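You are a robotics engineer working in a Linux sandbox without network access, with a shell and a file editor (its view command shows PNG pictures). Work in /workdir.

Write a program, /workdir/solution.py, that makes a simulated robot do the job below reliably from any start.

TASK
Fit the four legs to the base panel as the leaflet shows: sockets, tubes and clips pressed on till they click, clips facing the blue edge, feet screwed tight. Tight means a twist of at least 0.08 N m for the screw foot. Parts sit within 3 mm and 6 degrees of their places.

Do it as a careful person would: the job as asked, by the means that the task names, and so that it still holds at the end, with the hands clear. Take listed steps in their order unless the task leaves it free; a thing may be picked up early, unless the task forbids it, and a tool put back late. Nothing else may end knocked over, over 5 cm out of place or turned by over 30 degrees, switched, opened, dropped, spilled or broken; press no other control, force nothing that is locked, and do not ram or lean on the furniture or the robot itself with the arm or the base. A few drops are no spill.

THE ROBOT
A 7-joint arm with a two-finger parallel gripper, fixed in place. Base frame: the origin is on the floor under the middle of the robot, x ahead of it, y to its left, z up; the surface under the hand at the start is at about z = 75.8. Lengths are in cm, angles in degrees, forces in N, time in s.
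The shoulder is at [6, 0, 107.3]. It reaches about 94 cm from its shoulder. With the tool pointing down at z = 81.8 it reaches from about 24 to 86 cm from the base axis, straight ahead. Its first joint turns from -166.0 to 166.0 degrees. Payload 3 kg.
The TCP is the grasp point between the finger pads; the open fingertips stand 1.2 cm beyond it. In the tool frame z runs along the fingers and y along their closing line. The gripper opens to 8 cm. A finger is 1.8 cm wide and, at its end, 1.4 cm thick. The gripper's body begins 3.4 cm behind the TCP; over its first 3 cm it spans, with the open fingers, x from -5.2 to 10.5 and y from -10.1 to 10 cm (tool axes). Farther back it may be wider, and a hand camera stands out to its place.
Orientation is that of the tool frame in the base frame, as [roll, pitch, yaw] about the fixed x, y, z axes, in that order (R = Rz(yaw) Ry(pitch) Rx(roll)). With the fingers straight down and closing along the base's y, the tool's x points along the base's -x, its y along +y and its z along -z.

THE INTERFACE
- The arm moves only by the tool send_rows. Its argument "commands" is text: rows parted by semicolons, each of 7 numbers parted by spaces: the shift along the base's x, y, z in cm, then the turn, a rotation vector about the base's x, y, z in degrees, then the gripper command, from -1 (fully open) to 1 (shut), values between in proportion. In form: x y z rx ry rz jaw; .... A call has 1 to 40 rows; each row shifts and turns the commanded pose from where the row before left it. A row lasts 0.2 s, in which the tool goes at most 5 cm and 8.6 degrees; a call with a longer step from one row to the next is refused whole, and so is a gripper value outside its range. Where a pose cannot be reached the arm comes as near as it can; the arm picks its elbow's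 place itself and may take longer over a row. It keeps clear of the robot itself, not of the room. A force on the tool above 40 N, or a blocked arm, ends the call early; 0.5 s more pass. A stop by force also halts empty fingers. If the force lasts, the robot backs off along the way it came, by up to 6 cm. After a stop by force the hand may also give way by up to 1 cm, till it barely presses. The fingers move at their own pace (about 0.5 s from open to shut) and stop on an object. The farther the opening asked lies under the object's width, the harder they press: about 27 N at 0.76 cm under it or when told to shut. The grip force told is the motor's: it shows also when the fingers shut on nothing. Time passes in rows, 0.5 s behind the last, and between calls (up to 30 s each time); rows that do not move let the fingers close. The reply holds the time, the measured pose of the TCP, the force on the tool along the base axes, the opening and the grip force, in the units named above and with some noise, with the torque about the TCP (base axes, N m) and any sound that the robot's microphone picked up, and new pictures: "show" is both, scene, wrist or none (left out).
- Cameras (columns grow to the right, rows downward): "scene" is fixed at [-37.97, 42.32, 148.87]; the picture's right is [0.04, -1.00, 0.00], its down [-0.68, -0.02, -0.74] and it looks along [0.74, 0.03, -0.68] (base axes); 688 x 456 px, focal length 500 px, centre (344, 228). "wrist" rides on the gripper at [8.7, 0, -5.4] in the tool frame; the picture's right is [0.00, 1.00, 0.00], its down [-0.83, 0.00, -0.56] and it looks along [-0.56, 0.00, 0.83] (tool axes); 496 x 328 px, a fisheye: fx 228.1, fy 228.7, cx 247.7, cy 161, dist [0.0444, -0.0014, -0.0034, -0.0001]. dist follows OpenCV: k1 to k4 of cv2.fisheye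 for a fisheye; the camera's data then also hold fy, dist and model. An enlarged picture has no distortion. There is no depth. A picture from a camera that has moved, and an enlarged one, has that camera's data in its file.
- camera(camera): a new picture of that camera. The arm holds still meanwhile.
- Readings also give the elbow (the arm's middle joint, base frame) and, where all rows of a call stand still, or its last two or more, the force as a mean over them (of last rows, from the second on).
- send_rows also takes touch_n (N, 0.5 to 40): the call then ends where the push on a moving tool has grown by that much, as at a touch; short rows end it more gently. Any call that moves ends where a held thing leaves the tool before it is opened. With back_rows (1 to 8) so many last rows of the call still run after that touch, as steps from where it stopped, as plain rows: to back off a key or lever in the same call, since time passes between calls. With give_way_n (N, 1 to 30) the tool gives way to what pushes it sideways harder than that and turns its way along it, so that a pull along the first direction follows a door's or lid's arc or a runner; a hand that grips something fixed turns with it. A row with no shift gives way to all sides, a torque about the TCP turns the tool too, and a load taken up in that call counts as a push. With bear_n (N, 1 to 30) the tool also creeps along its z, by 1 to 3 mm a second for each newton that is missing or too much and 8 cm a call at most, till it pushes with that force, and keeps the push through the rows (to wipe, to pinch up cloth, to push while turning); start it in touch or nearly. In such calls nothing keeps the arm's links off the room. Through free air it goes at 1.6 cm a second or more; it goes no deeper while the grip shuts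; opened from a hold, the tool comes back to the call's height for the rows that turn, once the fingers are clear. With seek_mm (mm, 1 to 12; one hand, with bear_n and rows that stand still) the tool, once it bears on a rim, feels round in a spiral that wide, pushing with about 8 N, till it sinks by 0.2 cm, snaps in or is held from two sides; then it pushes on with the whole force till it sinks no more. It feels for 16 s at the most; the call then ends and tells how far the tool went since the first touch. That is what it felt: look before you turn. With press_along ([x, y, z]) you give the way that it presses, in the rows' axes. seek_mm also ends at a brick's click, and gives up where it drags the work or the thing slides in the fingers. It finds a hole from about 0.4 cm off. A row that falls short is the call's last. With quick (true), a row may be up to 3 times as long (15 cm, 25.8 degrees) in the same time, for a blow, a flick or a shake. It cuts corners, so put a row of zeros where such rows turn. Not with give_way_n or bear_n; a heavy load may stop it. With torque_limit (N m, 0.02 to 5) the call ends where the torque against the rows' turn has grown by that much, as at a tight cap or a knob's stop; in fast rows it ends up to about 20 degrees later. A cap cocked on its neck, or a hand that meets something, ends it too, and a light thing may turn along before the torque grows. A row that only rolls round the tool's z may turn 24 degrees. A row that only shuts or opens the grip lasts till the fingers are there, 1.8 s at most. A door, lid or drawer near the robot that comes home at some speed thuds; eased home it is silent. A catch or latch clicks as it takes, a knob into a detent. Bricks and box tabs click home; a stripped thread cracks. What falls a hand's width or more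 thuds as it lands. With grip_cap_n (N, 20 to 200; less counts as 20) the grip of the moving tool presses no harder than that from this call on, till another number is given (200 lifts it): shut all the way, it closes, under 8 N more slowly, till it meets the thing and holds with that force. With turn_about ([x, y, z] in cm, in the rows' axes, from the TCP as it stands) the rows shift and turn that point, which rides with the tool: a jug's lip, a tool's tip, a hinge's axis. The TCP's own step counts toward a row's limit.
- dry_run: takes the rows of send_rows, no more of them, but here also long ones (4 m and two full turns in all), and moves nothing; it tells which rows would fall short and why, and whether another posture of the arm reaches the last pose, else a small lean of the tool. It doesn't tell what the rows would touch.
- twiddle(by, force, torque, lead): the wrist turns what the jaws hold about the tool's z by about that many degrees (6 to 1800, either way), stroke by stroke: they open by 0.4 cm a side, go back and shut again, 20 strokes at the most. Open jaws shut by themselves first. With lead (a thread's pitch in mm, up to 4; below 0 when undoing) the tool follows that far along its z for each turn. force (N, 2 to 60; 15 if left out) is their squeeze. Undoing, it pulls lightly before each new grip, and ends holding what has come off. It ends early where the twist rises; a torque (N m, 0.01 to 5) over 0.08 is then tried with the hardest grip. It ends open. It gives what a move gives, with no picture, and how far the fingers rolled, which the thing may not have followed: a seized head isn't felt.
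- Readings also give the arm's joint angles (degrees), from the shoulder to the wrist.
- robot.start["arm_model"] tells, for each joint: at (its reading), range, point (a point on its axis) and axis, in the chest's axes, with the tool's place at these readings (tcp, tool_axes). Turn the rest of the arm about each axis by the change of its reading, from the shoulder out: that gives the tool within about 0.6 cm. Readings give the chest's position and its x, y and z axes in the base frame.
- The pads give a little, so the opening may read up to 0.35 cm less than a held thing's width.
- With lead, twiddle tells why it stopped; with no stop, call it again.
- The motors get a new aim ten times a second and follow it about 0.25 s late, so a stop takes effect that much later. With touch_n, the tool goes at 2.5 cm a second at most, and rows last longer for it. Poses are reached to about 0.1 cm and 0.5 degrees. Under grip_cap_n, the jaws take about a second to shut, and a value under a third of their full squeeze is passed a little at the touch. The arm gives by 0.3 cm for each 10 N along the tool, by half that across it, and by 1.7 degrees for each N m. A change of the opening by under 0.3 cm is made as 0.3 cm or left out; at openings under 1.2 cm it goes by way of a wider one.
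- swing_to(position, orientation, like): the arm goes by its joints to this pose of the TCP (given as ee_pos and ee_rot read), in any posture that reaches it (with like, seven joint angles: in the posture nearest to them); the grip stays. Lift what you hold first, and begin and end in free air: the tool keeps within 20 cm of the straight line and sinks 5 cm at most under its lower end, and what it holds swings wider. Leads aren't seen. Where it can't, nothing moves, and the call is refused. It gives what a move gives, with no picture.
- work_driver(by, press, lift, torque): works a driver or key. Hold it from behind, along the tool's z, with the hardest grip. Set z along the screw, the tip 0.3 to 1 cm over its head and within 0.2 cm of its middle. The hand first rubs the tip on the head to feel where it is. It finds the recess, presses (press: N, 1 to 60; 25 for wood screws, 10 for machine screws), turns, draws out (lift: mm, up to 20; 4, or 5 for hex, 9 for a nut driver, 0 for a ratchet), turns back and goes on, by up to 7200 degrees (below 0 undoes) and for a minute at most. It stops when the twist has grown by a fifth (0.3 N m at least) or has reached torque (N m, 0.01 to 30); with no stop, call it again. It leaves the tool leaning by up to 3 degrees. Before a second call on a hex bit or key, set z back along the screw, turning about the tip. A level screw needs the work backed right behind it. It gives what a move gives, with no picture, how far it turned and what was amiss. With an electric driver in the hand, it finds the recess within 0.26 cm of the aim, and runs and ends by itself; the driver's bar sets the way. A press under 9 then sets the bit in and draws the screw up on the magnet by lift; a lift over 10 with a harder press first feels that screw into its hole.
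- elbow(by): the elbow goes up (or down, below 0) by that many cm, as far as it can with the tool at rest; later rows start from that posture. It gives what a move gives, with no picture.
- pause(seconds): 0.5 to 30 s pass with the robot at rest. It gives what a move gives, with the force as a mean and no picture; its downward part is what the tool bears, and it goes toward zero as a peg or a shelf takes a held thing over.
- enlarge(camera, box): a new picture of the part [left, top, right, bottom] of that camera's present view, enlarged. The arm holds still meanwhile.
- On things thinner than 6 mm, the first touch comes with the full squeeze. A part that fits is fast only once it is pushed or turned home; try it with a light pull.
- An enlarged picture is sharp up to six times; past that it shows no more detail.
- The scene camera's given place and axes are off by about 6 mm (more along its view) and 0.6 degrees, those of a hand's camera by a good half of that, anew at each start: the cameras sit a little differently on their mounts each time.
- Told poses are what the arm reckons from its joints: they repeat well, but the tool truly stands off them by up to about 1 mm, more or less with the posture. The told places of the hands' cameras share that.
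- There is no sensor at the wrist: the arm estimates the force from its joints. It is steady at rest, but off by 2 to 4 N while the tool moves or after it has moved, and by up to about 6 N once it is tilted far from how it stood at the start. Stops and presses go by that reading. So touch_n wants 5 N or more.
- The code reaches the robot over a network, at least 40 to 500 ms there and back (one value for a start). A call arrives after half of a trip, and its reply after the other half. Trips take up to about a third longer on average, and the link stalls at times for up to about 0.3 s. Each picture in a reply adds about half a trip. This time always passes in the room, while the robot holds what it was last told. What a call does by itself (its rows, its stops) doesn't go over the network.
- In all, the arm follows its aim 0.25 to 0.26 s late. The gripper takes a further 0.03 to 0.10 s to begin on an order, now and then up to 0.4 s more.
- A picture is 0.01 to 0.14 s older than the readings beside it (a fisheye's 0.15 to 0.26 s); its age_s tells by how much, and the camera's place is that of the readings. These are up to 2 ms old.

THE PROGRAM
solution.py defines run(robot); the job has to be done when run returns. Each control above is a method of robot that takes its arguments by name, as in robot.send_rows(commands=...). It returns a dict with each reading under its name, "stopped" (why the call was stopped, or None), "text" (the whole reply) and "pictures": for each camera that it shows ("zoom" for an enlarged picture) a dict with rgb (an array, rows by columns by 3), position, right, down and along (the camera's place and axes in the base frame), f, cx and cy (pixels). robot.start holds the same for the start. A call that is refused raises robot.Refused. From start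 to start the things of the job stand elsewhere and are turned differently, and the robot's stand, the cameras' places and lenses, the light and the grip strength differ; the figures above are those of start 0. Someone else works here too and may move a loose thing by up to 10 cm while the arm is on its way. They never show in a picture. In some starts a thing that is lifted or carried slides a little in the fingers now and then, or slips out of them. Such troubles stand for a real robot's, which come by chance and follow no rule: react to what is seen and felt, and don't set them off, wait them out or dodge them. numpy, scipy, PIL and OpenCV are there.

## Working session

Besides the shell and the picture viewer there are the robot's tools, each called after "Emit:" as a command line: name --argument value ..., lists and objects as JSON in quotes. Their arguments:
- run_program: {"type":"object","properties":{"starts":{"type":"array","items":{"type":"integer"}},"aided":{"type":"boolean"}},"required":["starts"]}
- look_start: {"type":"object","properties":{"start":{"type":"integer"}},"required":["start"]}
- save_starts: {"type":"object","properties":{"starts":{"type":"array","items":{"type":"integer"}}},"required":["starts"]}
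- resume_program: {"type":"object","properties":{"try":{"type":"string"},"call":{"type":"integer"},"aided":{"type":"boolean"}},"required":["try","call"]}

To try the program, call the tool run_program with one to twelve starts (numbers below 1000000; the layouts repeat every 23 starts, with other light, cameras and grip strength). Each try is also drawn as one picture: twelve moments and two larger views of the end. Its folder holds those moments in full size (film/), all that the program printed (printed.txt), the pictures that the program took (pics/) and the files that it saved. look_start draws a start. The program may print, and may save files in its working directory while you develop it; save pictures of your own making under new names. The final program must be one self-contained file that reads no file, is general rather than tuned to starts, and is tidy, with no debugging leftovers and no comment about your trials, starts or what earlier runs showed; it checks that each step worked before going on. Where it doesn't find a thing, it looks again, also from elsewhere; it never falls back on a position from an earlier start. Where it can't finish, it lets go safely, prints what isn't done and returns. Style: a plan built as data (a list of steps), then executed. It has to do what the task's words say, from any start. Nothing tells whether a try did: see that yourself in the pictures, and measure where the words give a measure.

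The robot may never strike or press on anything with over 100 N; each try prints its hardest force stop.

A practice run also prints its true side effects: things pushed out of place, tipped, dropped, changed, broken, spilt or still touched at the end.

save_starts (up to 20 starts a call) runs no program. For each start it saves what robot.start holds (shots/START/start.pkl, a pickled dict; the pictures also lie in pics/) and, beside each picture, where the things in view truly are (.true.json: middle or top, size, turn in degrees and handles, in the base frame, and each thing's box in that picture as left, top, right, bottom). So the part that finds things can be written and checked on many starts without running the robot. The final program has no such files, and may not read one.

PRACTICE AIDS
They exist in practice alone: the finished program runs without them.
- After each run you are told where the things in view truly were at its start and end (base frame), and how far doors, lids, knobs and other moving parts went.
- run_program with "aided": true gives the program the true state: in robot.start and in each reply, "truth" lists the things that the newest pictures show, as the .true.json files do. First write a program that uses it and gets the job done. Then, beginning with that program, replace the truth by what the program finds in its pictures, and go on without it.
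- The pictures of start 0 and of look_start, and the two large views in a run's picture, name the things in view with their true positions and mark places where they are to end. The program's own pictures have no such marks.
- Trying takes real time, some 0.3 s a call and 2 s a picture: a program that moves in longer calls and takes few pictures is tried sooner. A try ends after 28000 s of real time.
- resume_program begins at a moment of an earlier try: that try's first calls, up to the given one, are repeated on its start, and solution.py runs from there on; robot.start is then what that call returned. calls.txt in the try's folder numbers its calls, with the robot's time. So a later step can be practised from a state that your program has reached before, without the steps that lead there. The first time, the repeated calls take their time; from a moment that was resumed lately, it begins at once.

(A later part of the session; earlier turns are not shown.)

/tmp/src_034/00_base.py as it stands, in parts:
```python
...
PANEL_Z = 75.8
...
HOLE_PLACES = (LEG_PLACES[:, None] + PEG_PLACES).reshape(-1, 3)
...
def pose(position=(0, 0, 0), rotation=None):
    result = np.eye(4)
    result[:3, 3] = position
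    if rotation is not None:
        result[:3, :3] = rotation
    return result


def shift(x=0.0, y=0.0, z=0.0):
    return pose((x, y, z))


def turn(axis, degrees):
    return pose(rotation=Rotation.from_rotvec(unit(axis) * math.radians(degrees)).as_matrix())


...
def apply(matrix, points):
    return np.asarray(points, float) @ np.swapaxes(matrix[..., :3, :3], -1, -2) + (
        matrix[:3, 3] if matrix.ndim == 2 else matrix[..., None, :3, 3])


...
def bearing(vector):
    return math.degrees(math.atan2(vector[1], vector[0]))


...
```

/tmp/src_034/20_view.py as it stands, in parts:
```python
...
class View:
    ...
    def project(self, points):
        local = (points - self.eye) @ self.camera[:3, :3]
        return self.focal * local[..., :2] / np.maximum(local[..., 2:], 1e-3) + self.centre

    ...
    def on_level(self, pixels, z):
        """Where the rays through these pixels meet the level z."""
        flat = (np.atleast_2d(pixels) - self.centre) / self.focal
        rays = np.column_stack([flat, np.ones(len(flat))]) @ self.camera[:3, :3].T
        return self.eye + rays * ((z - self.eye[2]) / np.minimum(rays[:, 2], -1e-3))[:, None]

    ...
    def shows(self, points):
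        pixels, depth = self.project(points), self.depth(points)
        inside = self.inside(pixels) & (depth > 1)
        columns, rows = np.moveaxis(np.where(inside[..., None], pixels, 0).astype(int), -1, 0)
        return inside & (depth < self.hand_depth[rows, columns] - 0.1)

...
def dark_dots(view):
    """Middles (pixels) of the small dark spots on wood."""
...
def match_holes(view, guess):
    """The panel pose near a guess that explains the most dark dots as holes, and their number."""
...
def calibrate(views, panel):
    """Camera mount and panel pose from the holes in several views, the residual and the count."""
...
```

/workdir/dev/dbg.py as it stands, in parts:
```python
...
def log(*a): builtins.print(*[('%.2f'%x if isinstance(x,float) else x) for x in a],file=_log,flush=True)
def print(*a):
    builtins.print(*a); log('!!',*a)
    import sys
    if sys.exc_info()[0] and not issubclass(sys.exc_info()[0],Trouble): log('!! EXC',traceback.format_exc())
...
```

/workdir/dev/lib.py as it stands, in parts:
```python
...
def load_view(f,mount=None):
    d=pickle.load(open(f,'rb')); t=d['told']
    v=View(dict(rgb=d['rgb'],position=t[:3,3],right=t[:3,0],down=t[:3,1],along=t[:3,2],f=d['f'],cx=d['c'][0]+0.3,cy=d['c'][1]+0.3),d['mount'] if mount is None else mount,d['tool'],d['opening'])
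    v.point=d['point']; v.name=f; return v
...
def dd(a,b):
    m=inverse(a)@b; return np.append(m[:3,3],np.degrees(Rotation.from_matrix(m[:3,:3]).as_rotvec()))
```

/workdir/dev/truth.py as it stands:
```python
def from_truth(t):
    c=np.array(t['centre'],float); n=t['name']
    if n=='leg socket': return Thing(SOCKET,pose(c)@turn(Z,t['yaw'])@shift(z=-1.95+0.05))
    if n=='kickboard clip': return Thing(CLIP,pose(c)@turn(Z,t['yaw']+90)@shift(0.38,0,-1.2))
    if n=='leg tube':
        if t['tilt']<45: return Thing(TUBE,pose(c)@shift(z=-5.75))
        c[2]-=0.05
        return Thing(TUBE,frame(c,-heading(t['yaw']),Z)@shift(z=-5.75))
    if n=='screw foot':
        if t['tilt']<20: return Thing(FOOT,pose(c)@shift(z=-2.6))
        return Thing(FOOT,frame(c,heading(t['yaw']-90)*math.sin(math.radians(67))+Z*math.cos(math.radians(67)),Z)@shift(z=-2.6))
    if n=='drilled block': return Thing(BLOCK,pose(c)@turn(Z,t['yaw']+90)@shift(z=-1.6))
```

```bash
cd /workdir; cat src/70_job.py
```

```text
# ---------------------------------------------------------------- the job

FRAMING = {SOCKET: 5.5, TUBE: 8.0, CLIP: 5.5, FOOT: 5.5}
FIRMLY_HELD, LOOSELY_HELD = (0.3, 0.08, 0.3, 0.8, 1.2, 1.5), (0.5, 0.1, 0.5, 1.5, 5.0, 5.0)
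SLIDES = ([(x, z, 0) for z in (0, 0.6, 1.2, 1.8, -0.6) for x in (0, -0.6, -1.2, 0.6, 1.2) if x or z]
          + [(0, 0, angle) for angle in both_ways((4, 8, 13, 20, 32))])
DOUBT = {SOCKET: 0.06, TUBE: 0.02, CLIP: 0.06, FOOT: 0.06}   # how much better a part must match to count as slid
LEANING = 0.27
TIGHT = 0.15
THREAD_PITCH, THREAD_LENGTH = 3.0, 0.9   # mm; cm

# Views in the panel's frame: x, y, distance, radius, slant, and heading of the camera.
PANEL_VIEWS = [(-3, 0, 34, 22, 0, 0), (-5, 10, 25, 14, 0, 120), (-5, -10, 25, 14, 0, 240), (0, 0, 32, 22, 25, 180)]
WIDE_SURVEY = [(-10, y) for y in (-46, -23, 0, 23, 46)] + [(16, y) for y in (44, 22, 0, -22, -44)]
CLOSE_SURVEY = [(x, side * y) for x, side in ((-14, 1), (4, -1), (22, 1)) for y in range(-54, 55, 18)]
UNKNOWN = Shape("unknown", [Solid((20, -45, -2), (55, 50, 32)), Solid((-21, -65, -2), (35, 65, 11))])


def end_vote(part, z, view, others):
    """How far a part's end at the height z bears out its supposed way up: -1 to 1, or 0 if it is not seen."""
    mark, ways = MARKS[part.shape], np.arange(0, 360, 4) if part.shape is TUBE else np.arange(40, 320, 4)
    points = apply(part.pose, [[radius * heading(way) + z * Z for way in ways] for radius in mark.rings])
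    seen = view.shows(points) & ~hidden(points.reshape(-1, 3), view.eye, others).reshape(4, -1)
    seen = seen.all(0).reshape(-1, 5).all(1)
    if seen.mean() < 0.6 or angle_between(view.eye - points[0, 0], part.pose[:3, 2] * (1 if z else -1)) > 66:
        return 0.0
    light = sample(view.log_rgb.mean(-1), view.project(points))
    steps = (light[2:].mean(0) - light[:2].mean(0)).reshape(-1, 5).mean(1)[seen]
    contrast = np.percentile(steps if part.shape is TUBE else np.abs(steps), 70)
    return float(np.clip(2.5 * (contrast / mark.contrast - 1), -0.6, 1)) * (1 if z == mark.z else -1)


def staging_rests(shape):
    """The ways to set a part down, each with its headings and its oddness. A tube is not stood up."""
    for poses, oddness in rests(shape):
        ways = range(0, 360, 20) if len(poses) > 1 else [0]
        if shape is not TUBE or len(poses) > 1:
            yield poses[0], ways, oddness
        if shape is CLIP and abs(poses[0, 2, 0]) < 0.5:
            yield poses[0] @ turned_over(CLIP), ways, oddness


def aligned(goal, part):
    """Of the poses that are as good as the goal, the one nearest to a part's present pose."""
    relative = inverse(goal) @ part.pose
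    spin = bearing([relative[0, 0] + relative[1, 1], relative[1, 0] - relative[0, 1]])
    return goal @ turn(Z, {SOCKET: 90 * round(spin / 90), CLIP: 0}.get(part.shape, spin))


class Job:
    def __init__(self, robot):
        self.arm = Arm(robot)
        self.planner = Planner(self.arm.chain)
        self.bench, self.panel_views = None, []
        self.legs = [{} for _ in LEG_PLACES]
        self.last_place = None

    # ------------------------------------------------------------ looking

    def find_panel(self):
        arm = self.arm
        panel, score = guess_panel(View(arm.robot.camera(camera="scene")["pictures"]["scene"]))
        views = []
        for x, y, distance, radius, slant, way in PANEL_VIEWS if score > 0.6 else ():
            point = apply(panel, (x, y, 0))
            view = arm.look(point, radius, eyes_over(point, distance, (0, 12, 25), slant),
                            [Thing(UNKNOWN, panel), Thing(WALLS, panel)], bearing(panel[:3, 0]) + way)
            if view and not views:
                panel, holes = match_holes(view, panel)
                view = view if holes >= 8 else None
            views += [view] if view else []
        if len(views) >= 3:
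            mount, panel, residual, used = calibrate(views, panel)
            if used >= 3 and residual < 1.2:
                arm.mount, arm.table = mount, Thing(OVER_TABLE, panel)
                self.bench, self.panel_views = Bench(panel), views
                return
        arm.swing(arm.joints + [30, -10, 0, 0, 0, 0, 0])
        raise Trouble("the panel is not to be seen")

    def sweep(self, places, distance, things):
        points = [apply(self.bench.panel.pose, (x, y, 0)) for x, y in places]
        views = [self.arm.look(point, distance * 2 / 3, eyes_over(point, distance), things) for point in points]
        return [view for view in views if view]

    def survey(self):
        bench = self.bench
        things = bench.things + [Thing(UNKNOWN, bench.panel.pose)]
        views = self.panel_views + self.sweep(WIDE_SURVEY, 36, things)
        self.arm.mount, panel, _, _ = calibrate(views, bench.panel.pose)
        self.bench = bench = Bench(panel)
        bench.take_stock(views)
        if any(bench.missing(shape) for shape in COUNTS) or not bench.all_of(LEAFLET):
            bench.take_stock(views + self.sweep(CLOSE_SURVEY, 28, things))
        if not bench.all_of(LEAFLET):
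            bench.things.append(Thing(Shape("unknown", UNKNOWN.solids[:1]), panel, fitted=True))
        self.last_place = bench.panel.middle

    def look_around(self, point):
        """Brings the surroundings of a point up to date, and searches on while something is missing."""
        bench, point = self.bench, np.append(point[:2], PANEL_Z)
        sides = bearing(point - self.arm.chain.shoulder) + np.array([[110, 140, 80], [-110, -140, -80]])
        views = [self.arm.look(point, 19, eyes_over(point, 30, (0, 15, 30), 15, ways), bench.things) for ways in sides]
        views = [view for view in views if view]
        bench.take_stock(views)
        for places, distance in ((WIDE_SURVEY, 36), (CLOSE_SURVEY, 28)):
            if any(bench.missing(shape) for shape in SEATS):
                views += self.sweep(places, distance, bench.things)
                bench.take_stock(views)
        self.keep_seated_feet()

    def keep_seated_feet(self):
        """Counts a foot that has dropped into a tube's mouth as put in: lifting it could pull the tube out."""
        for (leg, parts), foot in itertools.product(enumerate(self.legs), self.loose(FOOT)):
            seat = self.bench.seat_of(FOOT, leg)
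            offset = foot.middle - seat.middle
            if (TUBE in parts and FOOT not in parts and angle_between(foot.pose[:3, 2], Z) < 5
                    and np.linalg.norm(offset[:2]) < 0.45 and -0.3 < offset[2] < SEATS[FOOT].entered):
                foot.pose, foot.fitted, parts[FOOT] = moved(seat.pose, offset[2] * Z), True, foot

    def find_ends(self, part):
        """Looks at the ends of a tube or a clip and turns its frame the way that they show."""
        others, votes, used = self.bench.besides(part), [], []
        ends = sorted((0.0, 2 * part.shape.middle[2]),
                      key=lambda z: np.linalg.norm(apply(part.pose, z * Z) - self.arm.chain.shoulder))
        self.last_place = part.middle
        for slant, z in itertools.product((50, 35, 50), ends):
            point, outward = apply(part.pose, z * Z), part.pose[:3, 2] * (1 if z else -1)
            face = apply(part.pose, rim(MARKS[part.shape].rings[-1], z)[:, :3]) + 0.4 * outward
            eyes = [(eye, cost + (angle_between(eye - point, outward) / 35) ** 2) for distance in (17, 24)
                    for eye, cost in eyes_over(point, distance, (0, 20, 35, 50, 65), slant, range(0, 360, 15))
                    if angle_between(eye - point, outward) < 62 and hidden(face, eye, others).mean() < 0.2
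                    and all(angle_between(eye - point, earlier - point) > 15 for earlier in used)]
            if view := self.arm.look(point, FRAMING[part.shape] - 1, eyes, self.bench.things):
                used.append(view.eye)
                self.see_again(part, view)
                votes.append(end_vote(part, z, view, others))
            if abs(sum(votes)) >= 1 or np.count_nonzero(votes) >= 3:
                break
        if sum(votes) < 0:
            part.pose = part.pose @ turned_over(part.shape)
        part.ends_known = any(votes)

    def see_again(self, part, view):
        """Refines a part's pose from a close view."""
        others, spreads = self.bench.besides(part), (0.4, 0.2, 0.1, 0.05)
        again = fit(part, [view], others, (0.5, 0.5, 0.05, 0.4, 0.4, 8), spreads=spreads)
        if again.score < 0.55:
            free = fit(part, [view], others, (0.5, 0.5, 0.3, 5, 5, 8), spreads=spreads)
            again = free if free.score > again.score + 0.15 and free.base > TABLE_Z - 0.2 else again
        if again.score < CONVINCING or np.linalg.norm(again.middle - part.middle) > 1.2:
            raise Trouble(f"the {part.shape.name} is not where it was")
        part.pose = again.pose

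    def see_load(self, view):
        """Measures how the held part sits in the hand, where it may have slid."""
        arm = self.arm

        def fitted(x, z, angle):
            guess = replace(arm.load, pose=arm.pose @ shift(x, 0, z) @ turn(Y, angle) @ arm.load.pose)
            freedom = LOOSELY_HELD if angle else FIRMLY_HELD
            return fit(guess, [view], (), freedom, arm.pose, (0.4, 0.25, 0.15, 0.08, 0.04))

        def merit(thing):
            return thing.score - DOUBT[thing.shape] - 0.003 * np.linalg.norm(difference(best.pose, thing.pose)[1])

        best = fitted(0, 0, 0)
        if best.score < 0.75:
            slid = max((fitted(*slide) for slide in SLIDES), key=merit)
            best = slid if merit(slid) > best.score else best
        if best.score < 0.3:
            raise Trouble("the part is not to be made out in the hand")
        arm.load.pose = inverse(arm.pose) @ best.pose
        return best

    # ------------------------------------------------------------ taking and setting down

    def take(self, plan):
        """Grips a part after a last look at it, and lifts it clear."""
        arm, part = self.arm, plan.part
        self.last_place = part.middle
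        self.planner.tried.append(plan.tool)
        arm.open_to(plan.opening)
        arm.come_to(plan.joints, between(plan.tool, plan.path[0], 3), self.bench.things)
        planned = part.pose
        self.see_again(part, arm.picture(part.middle, FRAMING[part.shape]))
        path = part.pose @ inverse(planned) @ np.array(plan.path)
        arm.settle_at(path[0], 0.1)
        for tool in path[1:]:
            if not arm.feel_along(tool, 0.5 if len(path) == 2 else 0.3):
                raise Trouble("something is in the fingers' way")
        arm.settle_at(path[-1], 0.1)
        arm.close_on(plan.grip.width)
        arm.load = replace(part, pose=inverse(plan.grip.pose))
        self.bench.things.remove(part)
        self.lift(max(LIFT, SEATS[part.shape].rise * self.bench.is_on_leg(part)))

    def lift(self, height):
        if not self.arm.glide(moved(self.arm.pose, height * Z), pace=0.8):
            raise Trouble(f"the part did not come up: {self.arm.reply['stopped']}")

    def carry_over(self, goals, rise, costs=0.0):
        """Brings the held part over one of the goals; gives the plan for setting it down, or None."""
        arm, turns = self.arm, SYMMETRIES[self.arm.load.shape]
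        costs = np.repeat(np.broadcast_to(costs, len(goals)), len(turns))
        goals = [replace(goal, pose=goal.pose @ turned) for goal in goals for turned in turns]
        grip = Grip(inverse(arm.load.pose), arm.load_width)
        plans = self.planner.plans(goals, [grip], self.bench.things, rise, costs, limit=2 * TOO_DEAR)
        for plan in itertools.islice(plans, 6):
            above = arm.chain.follow(plan.joints, between(plan.tool, moved(plan.tool, rise * Z), 4))
            if above is not None and arm.travel(above[-1], self.bench.things):
                self.planner.tried.append(plan.tool)
                arm.settle_at(moved(plan.tool, rise * Z), 0.15)
                return plan
        return None

    def let_go(self, opening):
        """Opens the fingers; gives the part, now on the bench again."""
        arm = self.arm
        part, arm.load = replace(arm.load, pose=arm.pose @ arm.load.pose), None
        self.bench.things.append(part)
        self.last_place = part.middle
        arm.release(opening)
        return part

    def withdraw(self):
        """Takes the open hand back along its axis, or upward if that way is barred."""
        arm, start = self.arm, self.arm.pose
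        if not arm.glide(start @ shift(z=-APPROACH), pace=1.0):
            arm.glide(start, pace=1.0)
            self.lift(2 * APPROACH)

    def set_down(self, stages, costs=0.0):
        """Rests the held part on a stage; if the fingers stand out under it, it is let go just over one."""
        arm = self.arm
        for drop in (0, 0.35, 0.9):
            raised = [replace(stage, pose=moved(stage.pose, drop * Z)) for stage in stages]
            if plan := self.carry_over(raised, LIFT, costs):
                break
        else:
            raise Trouble("there is no way to set the part down")
        held = self.see_load(arm.picture(apply(arm.pose, arm.load.middle), 6.5))
        tool = aligned(plan.part.pose, held) @ inverse(arm.load.pose)
        arm.settle_at(moved(tool, 1.0 * Z), 0.15)
        arm.feel_along(tool, 0.25)
        part = self.let_go(plan.opening)
        part.pose = moved(part.pose, -drop * Z)
        self.withdraw()
        return part

    def stages(self, part, spare_panel=False):
        """Free places to rest a part on, in all its ways of resting, with their costs."""
        bench = self.bench
        others = [thing for thing in bench.besides(part) if thing.shape is not WALLS]
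        table = Grid(bench.panel.pose, (-13, 26), (-56, 57), 2).points(TABLE_Z + 1).reshape(-1, 3)
        room = np.minimum.reduce([thing.distance(table) for thing in others])
        reach = np.linalg.norm((table - self.arm.chain.shoulder)[:, :2], axis=1)
        dear = 0.4 * np.maximum(11 - room, 0) + ((reach - 60) / 12) ** 2
        dear += np.linalg.norm(table - part.middle, axis=1) / 60
        spots = [] if spare_panel else [(apply(bench.panel.pose, (x, 0, 0)), 0.0) for x in (4, -4)]
        for index in np.argsort(dear):
            if len(spots) < 7 and room[index] > 4 and all(np.linalg.norm(table[index] - spot) > 8 for spot, _ in spots):
                spots.append((table[index] - Z, dear[index]))
        stages, costs = [], []
        for (spot, cost), (rest, ways, oddness) in itertools.product(spots, staging_rests(part.shape)):
            for way in ways:
                stage = replace(part, pose=moved(turn(Z, way) @ rest, spot))
                points = apply(stage.pose, part.shape.skin)
                if gap_to(others, points[points[:, 2] > spot[2] + 0.9], enough=1) > 0.8:
                    stages.append(stage)
                    costs.append(cost + 40 * oddness + 2 * (abs(stage.pose[2, 2] - part.pose[2, 2]) > 0.3))
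        return stages, np.array(costs)

    def is_pinned(self, part, things):
< truncated lines 275-290 >
...urn self.planner.staging(part, GRIPS[part.shape], stages, costs + 20 * near, self.bench.things)

    def way_to_grips(self, part, finals):
        """The first of one or two moves after which a final grip can take a part, or None."""
        planner, things = self.planner, self.bench.things
        stages, costs = self.stages(part)
        return planner.staging(part, finals, stages, costs, things) or planner.staging(
            part, planner.feeding_grips(finals, stages, costs, self.bench.besides(part)), stages, costs, things)

    def prepare(self, part, finals):
        """Makes a part easier to take: sets it down elsewhere, or moves a neighbour out of the way."""
        things = self.bench.things
        way = not self.is_pinned(part, things) and self.way_to_grips(part, finals)
        for other in sorted(self.loose(*SEATS), key=lambda other: np.linalg.norm(other.middle - part.middle))[1:4]:
            rest = self.bench.besides(other)
            if not way and np.linalg.norm(other.middle - part.middle) < 18 and not self.is_pinned(part, rest) and next(
                    self.planner.picks(part, GRIPS[part.shape], rest), None):
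                way = self.way_aside(other, part.middle)
        if way:
            self.move(way)
        return bool(way)

    def nudge(self, part):
        """Pushes a part that is hemmed in to where it has room; tells whether there was a way."""
        arm, things = self.arm, self.bench.things
        plans = (plan for step in self.bench.pushes(part, arm.chain.shoulder)
                 for plan in self.planner.nudges(part, step, things))
        plan = not part.stands_tall and next(plans, None)
        if not plan:
            return False
        self.last_place = part.middle
        self.planner.tried.append(plan.path[1])
        arm.open_to(0)
        arm.come_to(plan.joints, between(plan.path[1], plan.path[0], 3), things)
        if arm.feel_along(plan.path[1]):
            arm.feel_along(plan.path[2], 0.3)
            arm.glide(moved(arm.pose, 0.5 * unit((plan.path[1] - plan.path[2])[:3, 3])))
        part.pose = moved(part.pose, (arm.pose - plan.path[1])[:3, 3] * [1, 1, 0])
        self.withdraw()
        arm.open_to(8)
        self.look_around(part.middle)
        return True

    def loose(self, *shapes):
        return [thing for thing in self.bench.things if thing.shape in shapes and not thing.fitted]

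    def lying_on(self, goal):
        """The loose parts that are in the way of a part going to its goal."""
        rise = SEATS[goal.shape].rise
        column = np.array([apply(goal.pose, goal.shape.skin) + height * Z for height in (0, rise / 2, rise)])
        return [part for part in self.loose(*SEATS) if gap_to([part], column) < 1.2]

    def clear_away(self, part, point):
        """Gets a part out of the way; tells whether it could be moved."""
        if way := self.way_aside(part, point):
            self.move(way)
        return bool(way) or self.nudge(part)

    def fetch(self, goal):
        """Takes a part in a grip with which it can be brought to a goal."""
        bench, shape = self.bench, goal.shape
        for _ in range(10):
            in_the_way = self.lying_on(goal)
            strays = [part for part in in_the_way if part.shape is not shape or part is not in_the_way[0]]
            if strays and self.clear_away(strays[0], goal.middle):
                continue
            fixtures = [thing for thing in bench.things if thing not in in_the_way]
            finals = self.planner.fitting_grips(goal, fixtures, SEATS[shape].rise)
            parts = [part for part in in_the_way if part.shape is shape] or sorted(self.loose(shape), key=lambda part: (
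                part.failures, not part.ends_known, np.linalg.norm(part.middle - goal.middle)))
            if not parts:
                raise DeadEnd(f"no {shape.name} is to be seen")
            plans = []
            for part in parts:
                if shape in MARKS and not part.ends_known and not plans:
                    self.find_ends(part)
                if (shape not in MARKS or part.ends_known) and not self.is_pinned(part, bench.things):
                    plans += itertools.islice(self.planner.picks(part, finals, bench.things), 1)
            if plans:
                plan = min(plans, key=lambda plan: plan.cost + 3 * plan.part.failures)
                plan.part.failures += 1
                return self.take(plan)
            if not any(self.prepare(part, finals) for part in parts) and not any(map(self.nudge, parts)):
                break
        raise DeadEnd(f"no {shape.name} can be gripped")

    # ------------------------------------------------------------ fitting

    def aim(self, goal, host):
        """Looks at the held part and at its host; gives the tool's pose for home."""
        arm, target = self.arm, goal.pose
        middle = apply(arm.pose, arm.load.middle)
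        view = arm.picture(middle if goal.shape is TUBE else middle - 1.2 * Z, FRAMING[goal.shape])
        held = self.see_load(view)
        if goal.shape in MARKS and held.failures < 3 and end_vote(held, 2 * goal.shape.middle[2], view, []) < -0.3:
            arm.load.ends_known = False
            raise Trouble(f"the {goal.shape.name} seems to be upside down")
        mouth = apply(host.pose, host.shape.middle + host.shape.bounds.half[2] * Z)
        if view.shows(mouth):
            seen = fit(host, [view], [held], (0.12, 0.12, 0.02, 0.2, 0.2, 0.3), pose(mouth), (0.2, 0.1, 0.05))
            if seen.score > 0.3:
                target = moved(target, (apply(seen.pose @ inverse(host.pose), mouth) - mouth) * [1, 1, 0])
        return aligned(target, held) @ inverse(arm.load.pose)

    def insert(self, goal, host):
        """Lowers the held part into its seat and, but for a foot, presses it till it clicks."""
        arm, seat = self.arm, SEATS[goal.shape]
        for count in range(3):
            home = self.aim(goal, host)
            hand = Body(arm.chain, arm.opening + 0.6)
            if hand.hand_gap(self.bench.things, between(home, moved(home, seat.rise * Z))) < -0.25:
                raise Trouble(f"the {goal.shape.name} has slid too far in the fingers")
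            arm.settle_at(moved(home, (seat.rise - 1.2) * Z))
            arm.sounds.clear()
            unloaded = arm.force[2]
            arm.feel_along(moved(home, (seat.entered - 0.4) * Z), 0.3)
            if count and arm.pose[2, 3] - home[2, 3] > seat.entered:
                arm.seek()
                arm.feel_along(moved(arm.pose, (home[2, 3] + seat.entered - 0.4 - arm.pose[2, 3]) * Z), 0.3)
            entered = arm.pose[2, 3] - home[2, 3] < seat.entered
            if entered and (goal.shape is FOOT or arm.press(home[2, 3] - 0.7, unloaded, 30)):
                return
            self.lift(home[2, 3] + seat.rise - arm.pose[2, 3])
        if entered and goal.shape is CLIP:
            arm.load.pose = arm.load.pose @ turned_over(CLIP)
            raise Trouble("the clip does not click; it may be upside down")
        raise Trouble(f"the {goal.shape.name} does not go home")

    def confirm(self, part):
        """Gives a seated part as it is seen, if need be from elsewhere; None if it is not there."""
        view = self.arm.picture(part.middle, FRAMING[part.shape])
        for count in range(3):
            if count:
                ways = bearing(view.eye - part.middle) + np.arange(60, 181, 30)
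                eyes = eyes_over(part.middle, 22, (15, 30, 45), 30, ways)
                view = self.arm.look(part.middle, FRAMING[part.shape], eyes, self.bench.things) or view
            seen = fit(part, [view], self.bench.besides(part), (0.2, 0.2, 0.1, 1.5, 1.5, 8))
            turned_by = np.linalg.norm(difference(part.pose, aligned(seen.pose, part))[1])
            if seen.score > CONVINCING and np.linalg.norm(seen.middle - part.middle) < 0.45 and turned_by < 4.5:
                return seen
        return None

    def press_again(self, part):
        """Takes hold of a seated part and presses it down once more."""
        arm, grips = self.arm, [grip for grip in GRIPS[part.shape] if grip.for_fitting]
        if plan := next(self.planner.plans([part], grips, self.bench.things), None):
            arm.open_to(plan.opening)
            arm.come_to(plan.joints, between(plan.tool, plan.path[0], 3), self.bench.things)
            if arm.feel_along(plan.tool):
                arm.close_on(plan.grip.width)
                arm.sounds.clear()
                arm.press(plan.tool[2, 3] - 0.5, arm.force[2], 27)
                arm.release(plan.opening)
            self.withdraw()

    def straighten(self, part, seen):
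        top = part.shape.middle + part.shape.bounds.half[2] * Z
        if np.linalg.norm((apply(seen.pose, top) - apply(part.pose, top))[:2]) > LEANING:
            self.press_again(part)

    def give_up(self, part, leg):
        """Counts a part as loose again."""
        part.fitted = False
        del self.legs[leg][part.shape]
        raise Trouble(f"the {part.shape.name} is not in its seat")

    def fit_part(self, shape, leg):
        goal, seat, parts = self.bench.seat_of(shape, leg), SEATS[shape], self.legs[leg]
        if shape not in parts:
            self.fetch(goal)
            if not (plan := self.carry_over([goal], seat.rise)):
                raise Trouble(f"the {shape.name} cannot be brought to its seat")
            self.insert(goal, parts.get(seat.host) or Thing(HOLES, self.bench.panel.pose @ pose(LEG_PLACES[leg])))
            part = parts[shape] = self.let_go(plan.opening)
            part.pose, part.fitted = aligned(goal.pose, part), True
            if shape is FOOT:
                part.pose = moved(part.pose, THREAD_LENGTH * Z)
            self.withdraw()
        seen = self.confirm(parts[shape]) or self.give_up(parts[shape], leg)
        if shape is TUBE:
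            self.straighten(parts[shape], seen)

    def turn_home(self):
        """Turns the foot between the fingers; tells whether it got tight."""
        for _ in range(3):
            reply = self.arm.call("twiddle", by=720, force=15, torque=TIGHT, lead=THREAD_PITCH)
            tight = "rose to the torque" in reply["text"]
            if tight or reply["stopped"]:
                return tight
        return False

    def screw_tight(self, leg):
        if FOOT not in self.legs[leg]:
            self.fit_part(FOOT, leg)
        arm, foot, goal = self.arm, self.legs[leg][FOOT], self.bench.seat_of(FOOT, leg)
        if arm.has_popped:
            self.press_again(self.legs[leg][TUBE])
        upright = [grip for grip in GRIPS[FOOT] if grip.kind == (0, 0)]
        plans = list(itertools.islice(self.planner.plans([foot], upright, self.bench.things), 12))
        if not plans:
            raise Trouble("the foot is out of reach")
        plan = min(plans, key=lambda plan: (
            plan.cost + abs(plan.joints[6] - arm.joints[6]) / 90 + (plan.joints[6] / 90) ** 2))
        self.planner.tried.append(plan.tool)
        arm.open_to(7.0)
        arm.come_to(plan.joints, between(plan.tool, plan.path[0], 3), self.bench.things)
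        seen = self.confirm(foot) or self.give_up(foot, leg)
        tool = moved(plan.tool, seen.middle - foot.middle)
        arm.come_to(plan.joints, between(tool, tool @ shift(z=-APPROACH), 3), self.bench.things)
        if not arm.feel_along(tool):
            raise Trouble("something is in the fingers' way")
        arm.settle_at(tool)
        tight = self.turn_home()
        foot.pose = moved(foot.pose, max(arm.pose[2, 3] - tool[2, 3], goal.middle[2] - foot.middle[2]) * Z)
        arm.open_to(7.0)
        self.withdraw()
        seen = self.confirm(foot)
        if not tight:
            self.press_again(self.legs[leg][TUBE])
            raise Trouble("the foot does not get tight; its tube may have been turning with it")
        if not seen or seen.middle[2] - goal.middle[2] > 0.25:
            raise Trouble("the foot has not come down")
        self.straighten(foot, seen)

    # ------------------------------------------------------------ after trouble

    def free_hand(self):
        arm = self.arm
        if arm.load:
            self.lift(2.0)
            self.set_down(*self.stages(replace(arm.load, pose=arm.pose @ arm.load.pose)))
        elif self.last_place is not None:
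            if arm.opening < 0.5:
                self.last_place = arm.pose[:3, 3]
            if arm.body().gap(self.bench.things, arm.joints) < 1.5:
                arm.open_to(max(arm.opening + 1.0, 4 * (1 - arm.jaw)))
                self.withdraw()
        arm.open_to(8)

    def recover(self):
        """Frees the hand and looks at the place where it last worked."""
        self.free_hand()
        if self.last_place is not None:
            self.look_around(self.last_place)

    def park(self):
        point = apply(self.bench.panel.pose, (-3, 0, 0))
        self.arm.open_to(8)
        if not self.arm.look(point, 26, eyes_over(point, 42), self.bench.things):
            self.lift(2 * APPROACH)

    def stand_down(self):
        """Leaves the work undone, with nothing in the hand."""
        arm = self.arm
        with suppress(*SETBACKS):
            self.free_hand()
        with suppress(*SETBACKS):
            if arm.load:
                arm.feel_along(moved(arm.pose, (TABLE_Z - arm.pose[2, 3]) * Z))
                self.let_go(arm.opening + 1.5)
                self.withdraw()
            if self.bench:
                self.park()


# ---------------------------------------------------------------- the plan

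@dataclass(frozen=True)
class Step:
    name: str
    action: Callable
    arguments: tuple = ()
    tries: int = 12


LEG_NAMES = ("rear left", "rear right", "front left", "front right")
FRONT_LEGS = (2, 3)


def build_plan():
    steps = [Step("find the panel", Job.find_panel), Step("survey the table", Job.survey)]
    for shape, legs in ((SOCKET, range(4)), (TUBE, range(4)), (CLIP, FRONT_LEGS)):
        steps += [Step(f"press on the {LEG_NAMES[leg]} {shape.name}", Job.fit_part, (shape, leg)) for leg in legs]
    for leg in range(4):
        steps += [Step(f"put in the {LEG_NAMES[leg]} foot", Job.fit_part, (FOOT, leg)),
                  Step(f"screw the {LEG_NAMES[leg]} foot tight", Job.screw_tight, (leg,))]
    return steps + [Step("take the hand away", Job.park)]


def carry_out(job, step):
    job.planner.tried.clear()
    used = 0
    while used < step.tries:
        try:
            if used:
                job.recover()
            step.action(job, *step.arguments)
            return True
        except SETBACKS as trouble:
            print(f"{step.name}: {trouble}")
            used += getattr(trouble, "weight", 1)
    return False


def run(robot):
    job, steps = Job(robot), build_plan()
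    for index, step in enumerate(steps):
        if not carry_out(job, step):
            job.stand_down()
            print("Not done:", "; ".join(step.name for step in steps[index:]))
            return
    print("All four legs are fitted.")
```

```bash
cd /workdir; cat src/00_base.py; cat dev/lib.py; cat dev/dbg.py
```

```text
"""Fits four legs (socket, tube, clip, screw foot) to a base panel.

The hand camera is calibrated on the panel's holes, the table is surveyed, and a list of steps is
worked off. Each step looks at its part, plans a grip, measures the part in the hand, fits it and
checks the result. Lengths are in cm, forces in N, angles in degrees; poses are 4 x 4 matrices.
"""
import heapq
import itertools
import math
from collections.abc import Callable
from contextlib import suppress
from dataclasses import dataclass, replace
from functools import cached_property, lru_cache

import cv2
import numpy as np
from scipy.ndimage import minimum_filter
from scipy.optimize import least_squares
from scipy.sparse.csgraph import dijkstra
from scipy.spatial import cKDTree
from scipy.spatial.transform import Rotation

TABLE_Z = 74.0
PANEL_Z = 75.8
X, Y, Z = np.eye(3)

# Panel frame: origin on its top, amid the legs; x leads away from the blue edge.
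LEG_PLACES = np.array([[8.2, 15.0, 0], [8.2, -15.0, 0], [-8.2, 15.0, 0], [-8.2, -15.0, 0]])
PEG_PLACES = np.array([[a, b, 0] for a in (-1.6, 1.6) for b in (-1.6, 1.6)])
HOLE_PLACES = (LEG_PLACES[:, None] + PEG_PLACES).reshape(-1, 3)


class Trouble(Exception):
    """An action did not work out; the step may be tried again."""
    weight = 1


class DeadEnd(Trouble):
    """A long search has come to nothing; it uses up more of a step's tries."""
    weight = 3


class Refusal(Trouble):
    """The robot would not make a move."""


# A picture or a layout that defeats the arithmetic counts as trouble, too.
SETBACKS = (Trouble, ArithmeticError, LookupError, ValueError, cv2.error)


# ---------------------------------------------------------------- geometry

def unit(v):
    v = np.asarray(v, float)
    return v / np.maximum(np.linalg.norm(v, axis=-1, keepdims=True), 1e-12)


def pose(position=(0, 0, 0), rotation=None):
    result = np.eye(4)
    result[:3, 3] = position
    if rotation is not None:
        result[:3, :3] = rotation
    return result


def shift(x=0.0, y=0.0, z=0.0):
    return pose((x, y, z))


def turn(axis, degrees):
    return pose(rotation=Rotation.from_rotvec(unit(axis) * math.radians(degrees)).as_matrix())


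def twist(vector):
    """The pose for a shift and a rotation vector (radians)."""
    return pose(vector[:3], Rotation.from_rotvec(vector[3:6]).as_matrix())


def frame(position, z_axis, x_hint):
    z_axis = unit(z_axis)
    y_axis = unit(np.cross(z_axis, x_hint))
    return pose(position, np.column_stack([np.cross(y_axis, z_axis), y_axis, z_axis]))


def inverse(matrix):
    return np.linalg.inv(matrix)


def apply(matrix, points):
    return np.asarray(points, float) @ np.swapaxes(matrix[..., :3, :3], -1, -2) + (
        matrix[:3, 3] if matrix.ndim == 2 else matrix[..., None, :3, 3])


def moved(matrix, offset):
    result = np.array(matrix)
    result[..., :3, 3] += offset
    return result


def heading(degrees):
    return np.array([math.cos(math.radians(degrees)), math.sin(math.radians(degrees)), 0.0])


def bearing(vector):
    return math.degrees(math.atan2(vector[1], vector[0]))


def angle_between(a, b):
    return np.degrees(np.arccos(np.clip(np.sum(unit(a) * unit(b), axis=-1), -1, 1)))


def roll_pitch_yaw(matrix):
    yaw = bearing(matrix[:3, 0])
    rest = turn(Z, -yaw) @ matrix
    return [bearing([rest[1, 1], -rest[1, 2]]), bearing([rest[0, 0], -rest[2, 0]]), yaw]


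def difference(start, end):
    """Shift and rotation vector (degrees, base axes) that lead from one pose to another."""
    rotation = Rotation.from_matrix(end[:3, :3] @ start[:3, :3].T)
    return end[:3, 3] - start[:3, 3], np.degrees(rotation.as_rotvec())


import glob, pickle, json, sys, time, os
exec(''.join(open(f).read()+'\n\n' for f in sorted(glob.glob('/workdir/src/*.py'))))
np.set_printoptions(precision=2, suppress=True, linewidth=200)
exec(open('/workdir/dev/truth.py').read())
def start_of(n): return pickle.load(open(f'/workdir/shots/{n}/start.pkl','rb'))
def truth_of(n):
    out=[]
    for c in ('scene','wrist'):
        d=json.load(open(f'/workdir/shots/{n}/pics/000_{c}.true.json'))
        for t in (d if isinstance(d,list) else d.get('things',d)):
            if not any(o['name']==t['name'] and np.linalg.norm(np.subtract(o['centre'],t['centre']))<0.5 for o in out): out.append(t)
    return out
def load_view(f,mount=None):
    d=pickle.load(open(f,'rb')); t=d['told']
    v=View(dict(rgb=d['rgb'],position=t[:3,3],right=t[:3,0],down=t[:3,1],along=t[:3,2],f=d['f'],cx=d['c'][0]+0.3,cy=d['c'][1]+0.3),d['mount'] if mount is None else mount,d['tool'],d['opening'])
    v.point=d['point']; v.name=f; return v
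def survey_of(n,run='011'):
    d=f'/workdir/runs/{run}_start{n}'; cal=pickle.load(open(d+'/cal.pkl','rb'))
    return cal,[load_view(f,cal['mount']) for f in sorted(glob.glob(d+'/v*.pkl'))]
def draw(view,things,others=(),k=1,gamma=0.7,mask=True,crop=None):
    im=(255*(view.rgb/255.)**gamma).astype(np.uint8); im=cv2.resize(im,None,fx=k,fy=k,interpolation=cv2.INTER_CUBIC)
    if mask:
        cs,_=cv2.findContours(np.isinf(view.hand_depth).astype(np.uint8),cv2.RETR_LIST,cv2.CHAIN_APPROX_NONE); cv2.drawContours(im,[(c*k).astype(int) for c in cs],-1,(0,120,255),1)
    for t in things:
        tr=Trace(t,view,[o for o in others if o is not t],0.15)
        if len(tr.points):
            for p,s,c in zip((view.project(tr.points)+.5)*k-.5,tr.support(),tr.contour):
                cv2.circle(im,tuple(int(x) for x in np.round(p*8)),10,((0,255,0) if c else (0,255,255)) if s>0.4 else ((255,0,0) if c else (255,0,255)),-1,cv2.LINE_AA,3)
    if crop is not None:
        c=view.project(crop[0])*k; h=int(crop[1]*view.focal/view.depth(crop[0])*k); im=cv2.getRectSubPix(im,(2*h,2*h),(float(c[0]),float(c[1])))
    return im
def sheet(ims,cols,size,out='/tmp/m.png',labels=None):
    o=[]
    for i,a in enumerate(ims):
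        s=size/max(a.shape[:2]); a=cv2.resize(a,None,fx=s,fy=s,interpolation=cv2.INTER_AREA if s<1 else cv2.INTER_LINEAR)
        b=np.zeros((size,size,3),np.uint8); a=a[:size,:size]; b[:a.shape[0],:a.shape[1]]=a
        if labels: cv2.putText(b,str(labels[i]),(4,14),0,0.45,(255,255,0),1,cv2.LINE_AA)
        o.append(b)
    while len(o)%cols: o.append(o[0]*0)
    cv2.imwrite(out,np.vstack([np.hstack(o[i:i+cols]) for i in range(0,len(o),cols)])[...,::-1])
SH={s.name:s for s in (SOCKET,TUBE,CLIP,FOOT,BLOCK,PANEL,WALLS,LEAFLET)}
def layout_of(n): return [Thing(SH[a],p,fitted=a in('panel','walls')) for a,p in pickle.load(open(f'/workdir/dev/layout{n}.pkl','rb'))]
def topmap(things,shoulder,k=5,extra=()):
    P=things[0].pose; im=np.full((95*k,134*k,3),200,np.uint8)
    px=lambda p:(lambda q:np.stack([(67-q[...,1])*k,(60-q[...,0])*k],-1))(apply(inverse(P),p))
    col=dict(socket=(90,90,90),tube=(0,0,0),clip=(255,255,255),foot=(0,0,120),block=(200,140,60),panel=(220,160,80),leaflet=(150,200,150))
    cv2.rectangle(im,(2*k,6*k),(132*k,81*k),(0,0,0),1)
    for t in things:
        if t.shape is WALLS: continue
        for p in px(apply(t.pose,t.shape.skin)): cv2.circle(im,tuple(int(x) for x in p),1,col[t.shape.name],-1)
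    for r in (80,85,90): cv2.circle(im,tuple(int(x) for x in px(shoulder)),r*k,(255,0,0),1)
    for pts,c in extra:
        for p in px(pts): cv2.circle(im,tuple(int(x) for x in p),1,c,-1)
    return im
SH['holes']=HOLES
def things_at(f):
    d=pickle.load(open(f,'rb')); return [Thing(SH[a],p,fitted=k) for a,p,k in d['things'] if a in SH]
def P6(p,r): return pose(p,Rotation.from_euler('xyz',r,degrees=True).as_matrix())
def held_at(f):
    d=pickle.load(open(f,'rb')); return Thing(SH[d['load'][0]],d['tool']@d['load'][1])
def dd(a,b):
    m=inverse(a)@b; return np.append(m[:3,3],np.degrees(Rotation.from_matrix(m[:3,:3]).as_rotvec()))
# ---- development aids
import pickle, time, builtins, traceback
np.set_printoptions(precision=2, suppress=True, linewidth=200)
_log=open('log.txt','w'); _t0=time.time(); _S=dict(n=0,truth=None)
def log(*a): builtins.print(*[('%.2f'%x if isinstance(x,float) else x) for x in a],file=_log,flush=True)
def print(*a):
    builtins.print(*a); log('!!',*a)
    import sys
    if sys.exc_info()[0] and not issubclass(sys.exc_info()[0],Trouble): log('!! EXC',traceback.format_exc())
_call=Arm.call
def _c(self,name,**a):
    _S['n']+=1
    try: return _call(self,name,**a)
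    finally:
        r=self.reply
        extra=[t.split('; the commanded')[0] for t in r['text'].split('\n') if not t.startswith(('clock','ee_','force:','ft_','gripper_w','grip_f','joint a','elbow','chest','joints allow','mean f','stops so','truth'))]
        log('   ',_S['n'],name[:5],r['clock'],r['ee_pos'],r['ee_rot'],'F',self.force.round(1).tolist(),'w',r['gripper_width'],'q',self.joints.round().astype(int).tolist() if name=='swing_to' else '',('dq %.1f'%np.abs(self.joints-a['like']).max()) if 'like' in a else '',{k:v for k,v in a.items() if k not in('commands','like','position','orientation')} or '','|'.join(extra)[:400])
Arm.call=_c
_pic=Arm.picture
def _p(self,point,radius):
    rob=self.robot
    class Spy:
        start=rob.start
        def enlarge(s,**k):
            r=rob.enlarge(**k); _S['truth']=r.get('truth'); return r
    self.robot=Spy()
    try: v=_pic(self,point,radius)
    finally: self.robot=rob
    _S['n']+=1; v.n=_S['n']; job=_S.get('job')
    pickle.dump(dict(rgb=v.rgb,told=v.told,f=v.focal,c=v.centre,tool=v.tool,opening=v.opening,mount=self.mount,point=point,truth=_S['truth'],load=self.load and (self.load.shape.name,self.load.pose),things=job and job.bench and [(t.shape.name,t.pose,t.fitted) for t in job.bench.things]),open('v%04d.pkl'%v.n,'wb'))
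    log('   ',v.n,'picture',np.round(point,1),radius)
    return v
Arm.picture=_p
def _tr(t):
    l=[x for x in _S['truth'] or [] if t.shape.name in x['name']]
    if not l: return ''
    x=min(l,key=lambda x:np.linalg.norm(x['centre']-t.middle)); return 'TRUE-est %s yaw %s tilt %s'%(np.array(x['centre'])-t.middle,x['yaw'],x['tilt'])
def _d(a,b):
    m=inverse(a)@b; return '%s %s'%(m[:3,3],np.degrees(Rotation.from_matrix(m[:3,:3]).as_rotvec()).round(1))
def _wrap(name,before=None,after=None):
    f=getattr(Job,name)
    def g(self,*a,**k):
        _S['job']=self; keep=before(self,*a) if before else None
        r=f(self,*a,**k)
        if after: after(self,r,keep,*a)
        return r
    setattr(Job,name,g)
def _stock(s): log('stock',[s.bench.missing(x) for x in COUNTS],' '.join('%s%.2f'%(t.shape.name[0],t.score) for t in s.bench.things if not t.fitted),'T',time.time()-_t0)
_wrap('fit_part',lambda s,shape,leg:log('==',shape.name,leg,'T',time.time()-_t0))
_wrap('screw_tight',lambda s,leg:log('== screw',leg))
_wrap('survey',after=lambda s,r,k:(log('mount',s.arm.mount[:3,3]),_stock(s)))
_wrap('look_around',after=lambda s,r,k,p:_stock(s))
_wrap('straighten',lambda s,p,seen:_S['n'],lambda s,r,k,p,seen:k!=_S['n'] and log('STRAIGHTENED'))
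_wrap('recover',lambda s:log('recover'))
_wrap('take',lambda s,p:log('take',p.part.shape.name,p.part.middle,p.grip.kind,'cost',float(p.cost),'open',float(p.opening),'path',len(p.path)),lambda s,r,k,p:log('took w',s.arm.opening))
_wrap('set_down',lambda s,st,*a:log('set_down',st[0].middle,len(st)))
_wrap('see_again',lambda s,p,v:p.middle,lambda s,r,k,p,v:log('see_again',v.n,p.middle-k,'score',float(match(p,[v],s.bench.besides(p))),_tr(p)))
_wrap('see_load',lambda s,v:s.arm.load.pose,lambda s,r,k,v:log('see_load',v.n,'score',float(r.score),'tcp moved',_d(np.eye(4),s.arm.load.pose@inverse(k)),_tr(r)))
_wrap('aim',after=lambda s,r,k,g,h:log('aim offset',((r@s.arm.load.pose)[:3,3]-g.pose[:3,3])[:2]))
_wrap('confirm',after=lambda s,r,k,p:log('confirm',_S['n'],*(('score',float(r.score),'off',r.middle-p.middle,_d(aligned(p.pose,r),r.pose).split('] ')[1]) if r else ('FAILED',)),_tr(p).replace('est','goal')))
_route=Router.route
def _r(self,a,b,m,n):
    r=_route(self,a,b,m,n)
    if n: log('route',m,None if r is None else len(r))
    return r
Router.route=_r
_bc=end_vote
def end_vote(t,z,v,o):
    r=_bc(t,z,v,o); log('vote',t.shape.name,v.n,z,r,'up %.1f'%t.pose[2,2],_tr(t)); return r
_wrap('nudge',after=lambda s,r,k,p:log('NUDGE',p.shape.name,p.middle,r))
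_run=run
def run(robot):
    try: _run(robot)
    except Exception: log(traceback.format_exc()); raise
    finally:
        import resource; log('END T',time.time()-_t0,'calls',_S['n'],'cpu',time.process_time(),'MB',resource.getrusage(0).ru_maxrss//1024)
```

```bash
cd /workdir; cat > /tmp/c44.py <<'E'
exec(open('/workdir/dev/lib.py').read())
d='runs/034_start44'
fs=sorted(glob.glob(d+'/v*.pkl'))
print(len(fs))
print(open(d+'/log.txt').read()[:3500])
for g in range(0,len(fs),4):
    views=[load_view(f,np.eye(4)) for f in fs[g:g+4]]
    p0=pose(np.append(views[0].point[:2],PANEL_Z))
    best=max((match_holes(views[0],p0@turn(Z,a)@shift(3,0,0)) for a in range(0,360,20)),key=lambda r:r[1])
    m,p,res,used=calibrate(views,best[0])
    holes=apply(p,HOLE_PLACES)
    cnt=[]
    for v in views:
        px=dark_dots(v); dist,ne=cKDTree(v.on_level(px,holes[0,2])).query(holes)
        cnt.append((int((dist<0.2).sum()),int(v.shows(holes).sum()),round(float(np.abs(v.project(holes[dist<0.2])-px[ne[dist<0.2]]).max()),2) if (dist<0.2).any() else None))
    print(g,best[1],p[:3,3],bearing(p[:3,0]),res,used,cnt,dd(np.eye(4),m))
    if g>8: break
E
OMP_NUM_THREADS=1 python /tmp/c44.py
```

```text
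48
    1 swing 3.60 [50.35, 31.26, 101.33] [-179.9, -24.5, -149.9] F [0.5, -0.3, 1.3] w 8.00 q [35, 17, -1, 102, 2, 86, 4] dq 0.9  
    2 send_ 4.40 [50.32, 31.28, 101.31] [-179.8, -24.4, -150.0] F [0.4, -0.5, 0.8] w 8.00 q    
    3 picture [45.3 28.4 75.8] 22
    4 swing 7.10 [31.24, 37.84, 92.3] [-180.0, -24.2, -29.9] F [1.1, -0.7, 1.4] w 8.00 q [55, 0, 7, 143, -36, 44, -60] dq 7.7  
    5 send_ 7.80 [31.26, 37.82, 92.25] [179.9, -24.3, -29.8] F [0.9, -0.4, 1.1] w 8.00 q    
    6 picture [36.2 35.  75.8] 14
    7 swing 10.40 [43.09, 27.66, 91.41] [-178.9, -9.6, -136.5] F [1.4, 1.0, 0.2] w 8.00 q [41, 4, -4, 137, -3, 48, -4] dq 7.8  
    8 swing 12.50 [53.27, 15.89, 92.3] [-180.0, -24.1, 119.7] F [-0.4, 0.9, -0.1] w 8.00 q [14, 8, -1, 131, 30, 52, 52] dq 2.8  
    9 send_ 13.30 [53.27, 15.89, 92.3] [179.9, -24.1, 120.0] F [-0.6, 1.0, -0.0] w 8.00 q    
    10 picture [50.4 20.9 75.8] 14
    11 swing 15.20 [49.06, 18.03, 95.79] [-153.9, -35.2, 49.2] F [-0.9, -1.1, 2.3] w 8.00 q [13, -4, -1, 145, 63, 48, 87] dq 1.0  
    12 send_ 16.00 [49.06, 18.03, 95.79] [-154.0, -35.2, 49.6] F [-0.6, -1.0, 2.2] w 8.00 q    
    13 picture [46.8 31.5 75.8] 22
    14 swing 18.00 [35.1, 38.11, 103.96] [-161.8, -43.0, 84.8] F [-1.2, -0.5, 1.6] w 8.00 q [42, -13, 0, 145, 63, 49, 86] dq 1.1  
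!! find the panel: the panel is not to be seen
recover
    15 send_ 18.80 [35.15, 38.07, 103.93] [-161.6, -43.1, 84.5] F [-1.4, -0.6, 1.7] w 8.00 q    
    16 swing 22.70 [50.29, 31.25, 101.36] [-179.9, -24.2, -150.1] F [-0.8, 1.4, 2.2] w 8.00 q [36, 17, -2, 102, 2, 85, 4] dq 2.2  
    17 send_ 23.50 [50.29, 31.26, 101.32] [-179.9, -24.2, -150.2] F [-0.6, 1.2, 1.9] w 8.00 q    
    18 picture [45.3 28.4 75.8] 22
    19 swing 26.20 [31.25, 37.87, 92.28] [179.8, -24.3, -29.8] F [0.9, 0.8, 1.5] w 8.00 q [56, 0, 6, 143, -36, 44, -60] dq 6.9  
    20 send_ 27.00 [31.3, 37.88, 92.31] [179.8, -24.2, -30.1] F [0.7, 1.0, 1.3] w 8.00 q    
    21 picture [36.2 35.  75.8] 14
    22 swing 29.40 [43.19, 27.71, 91.52] [-178.9, -9.6, -136.5] F [-1.1, 1.8, 2.7] w 8.00 q [42, 4, -4, 137, -2, 48, -5] dq 8.2  
    23 swing 31.50 [53.2, 15.88, 92.31] [179.8, -24.3, 120.1] F [-0.5, -0.6, 1.1] w 8.00 q [11, 8, 2, 131, 30, 52, 52] dq 0.3  
    24 send_ 32.30 [53.2, 15.89, 92.32] [179.8, -24.3, 120.1] F [-0.6, -0.6, 1.0] w 8.00 q    
    25 picture [50.4 20.9 75.8] 14
    26 swing 34.20 [48.98, 17.99, 95.81] [-154.2, -35.5, 49.5] F [-0.8, 0.0, 1.9] w 8.00 q [10, -4, 2, 145, 63, 48, 86] dq 2.1  
    27 send_ 35.00 [49.05, 18.07, 95.81] [-154.2, -35.5, 49.7] F [-0.9, -0.8, 1.6] w 8.00 q    
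    28 picture [46.8 31.5 75.8] 22
    29 swing 37.00 [35.18, 37.96, 103.9] [-162.7, -42.9, 85.0] F [-0.8, 0.1, 1.8] w 8.00 q [39, -14, 3, 145, 63, 48, 86] dq 1.0  
!! find the panel: the panel is not to be seen
recover
    30 send_ 37.80 [35.24, 37.98, 103.82] [-162.7, -42.9, 84.9] F [-1.1, 0.5, 2.0] w 8.00 q    
    31 swing 41.80 [50.33, 31.26, 101.29] [180.0, -24.1, -149.7] F [-0.8, -1.7, 0.9] w 8.00 q [34, 17, 0, 102, 2, 85, 4] dq 0.4  
    32 send_ 42.60 [50.32, 31.27, 101.3] [-179.9, -24.0, -149.9] F [-0.4, -1.4, 0.6] w 8.00 q    
    33 picture [45.3 28.4 75.8] 22
    34 swing 45.30 [31.24, 37.91, 92.28] [-179.9, -24.3, -29.9] F [1.0, 1.4, 1.1] w 8.00 q [54, 0, 8, 143, -37, 44, -60] dq 9.0  
    35 send_ 46.10 [31.34, 37.9, 92.29] [-179.9, -24.2, -30.2] F [1.0, 1.1, 1.0] w 8.00 q    
    36 picture [36.2 35.  75.8] 14
    37 swing 48.50 [43.16, 27.73, 91.48] [-178.7, -9.4, -136.5] F [-0.6, 0.9, 0.4] 
0 16 [45.99 31.83 75.8 ] 44.69369868700182 0.04998967119106713 2 [(16, 16, 0.11), (6, 6, 1.8), (8, 8, 0.09), (15, 15, 1.17)] [ 0.54 -0.2  -0.43  0.47  0.03  0.08]
4 16 [47.18 31.5  75.8 ] 37.39342840440175 0.25984408117147856 2 [(16, 16, 0.09), (0, 6, None), (8, 8, 0.09), (1, 14, 0.18)] [-0.04  0.44 -0.31  0.51 -1.19  7.27]
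8 16 [47.16 31.51 75.8 ] 37.6173405042641 0.33836480469445873 2 [(16, 16, 0.14), (0, 6, None), (8, 8, 0.08), (1, 14, 1.65)] [-0.02  0.47 -0.32  0.6  -1.19  7.04]
12 16 [46.87 31.58 75.8 ] 44.74660019992436 0.042881191379447535 1 [(16, 16, 0.09), (0, 6, None), (0, 6, None), (1, 15, 0.0)] [-0.14  0.4  -0.34  0.46  0.04  0.01]
```

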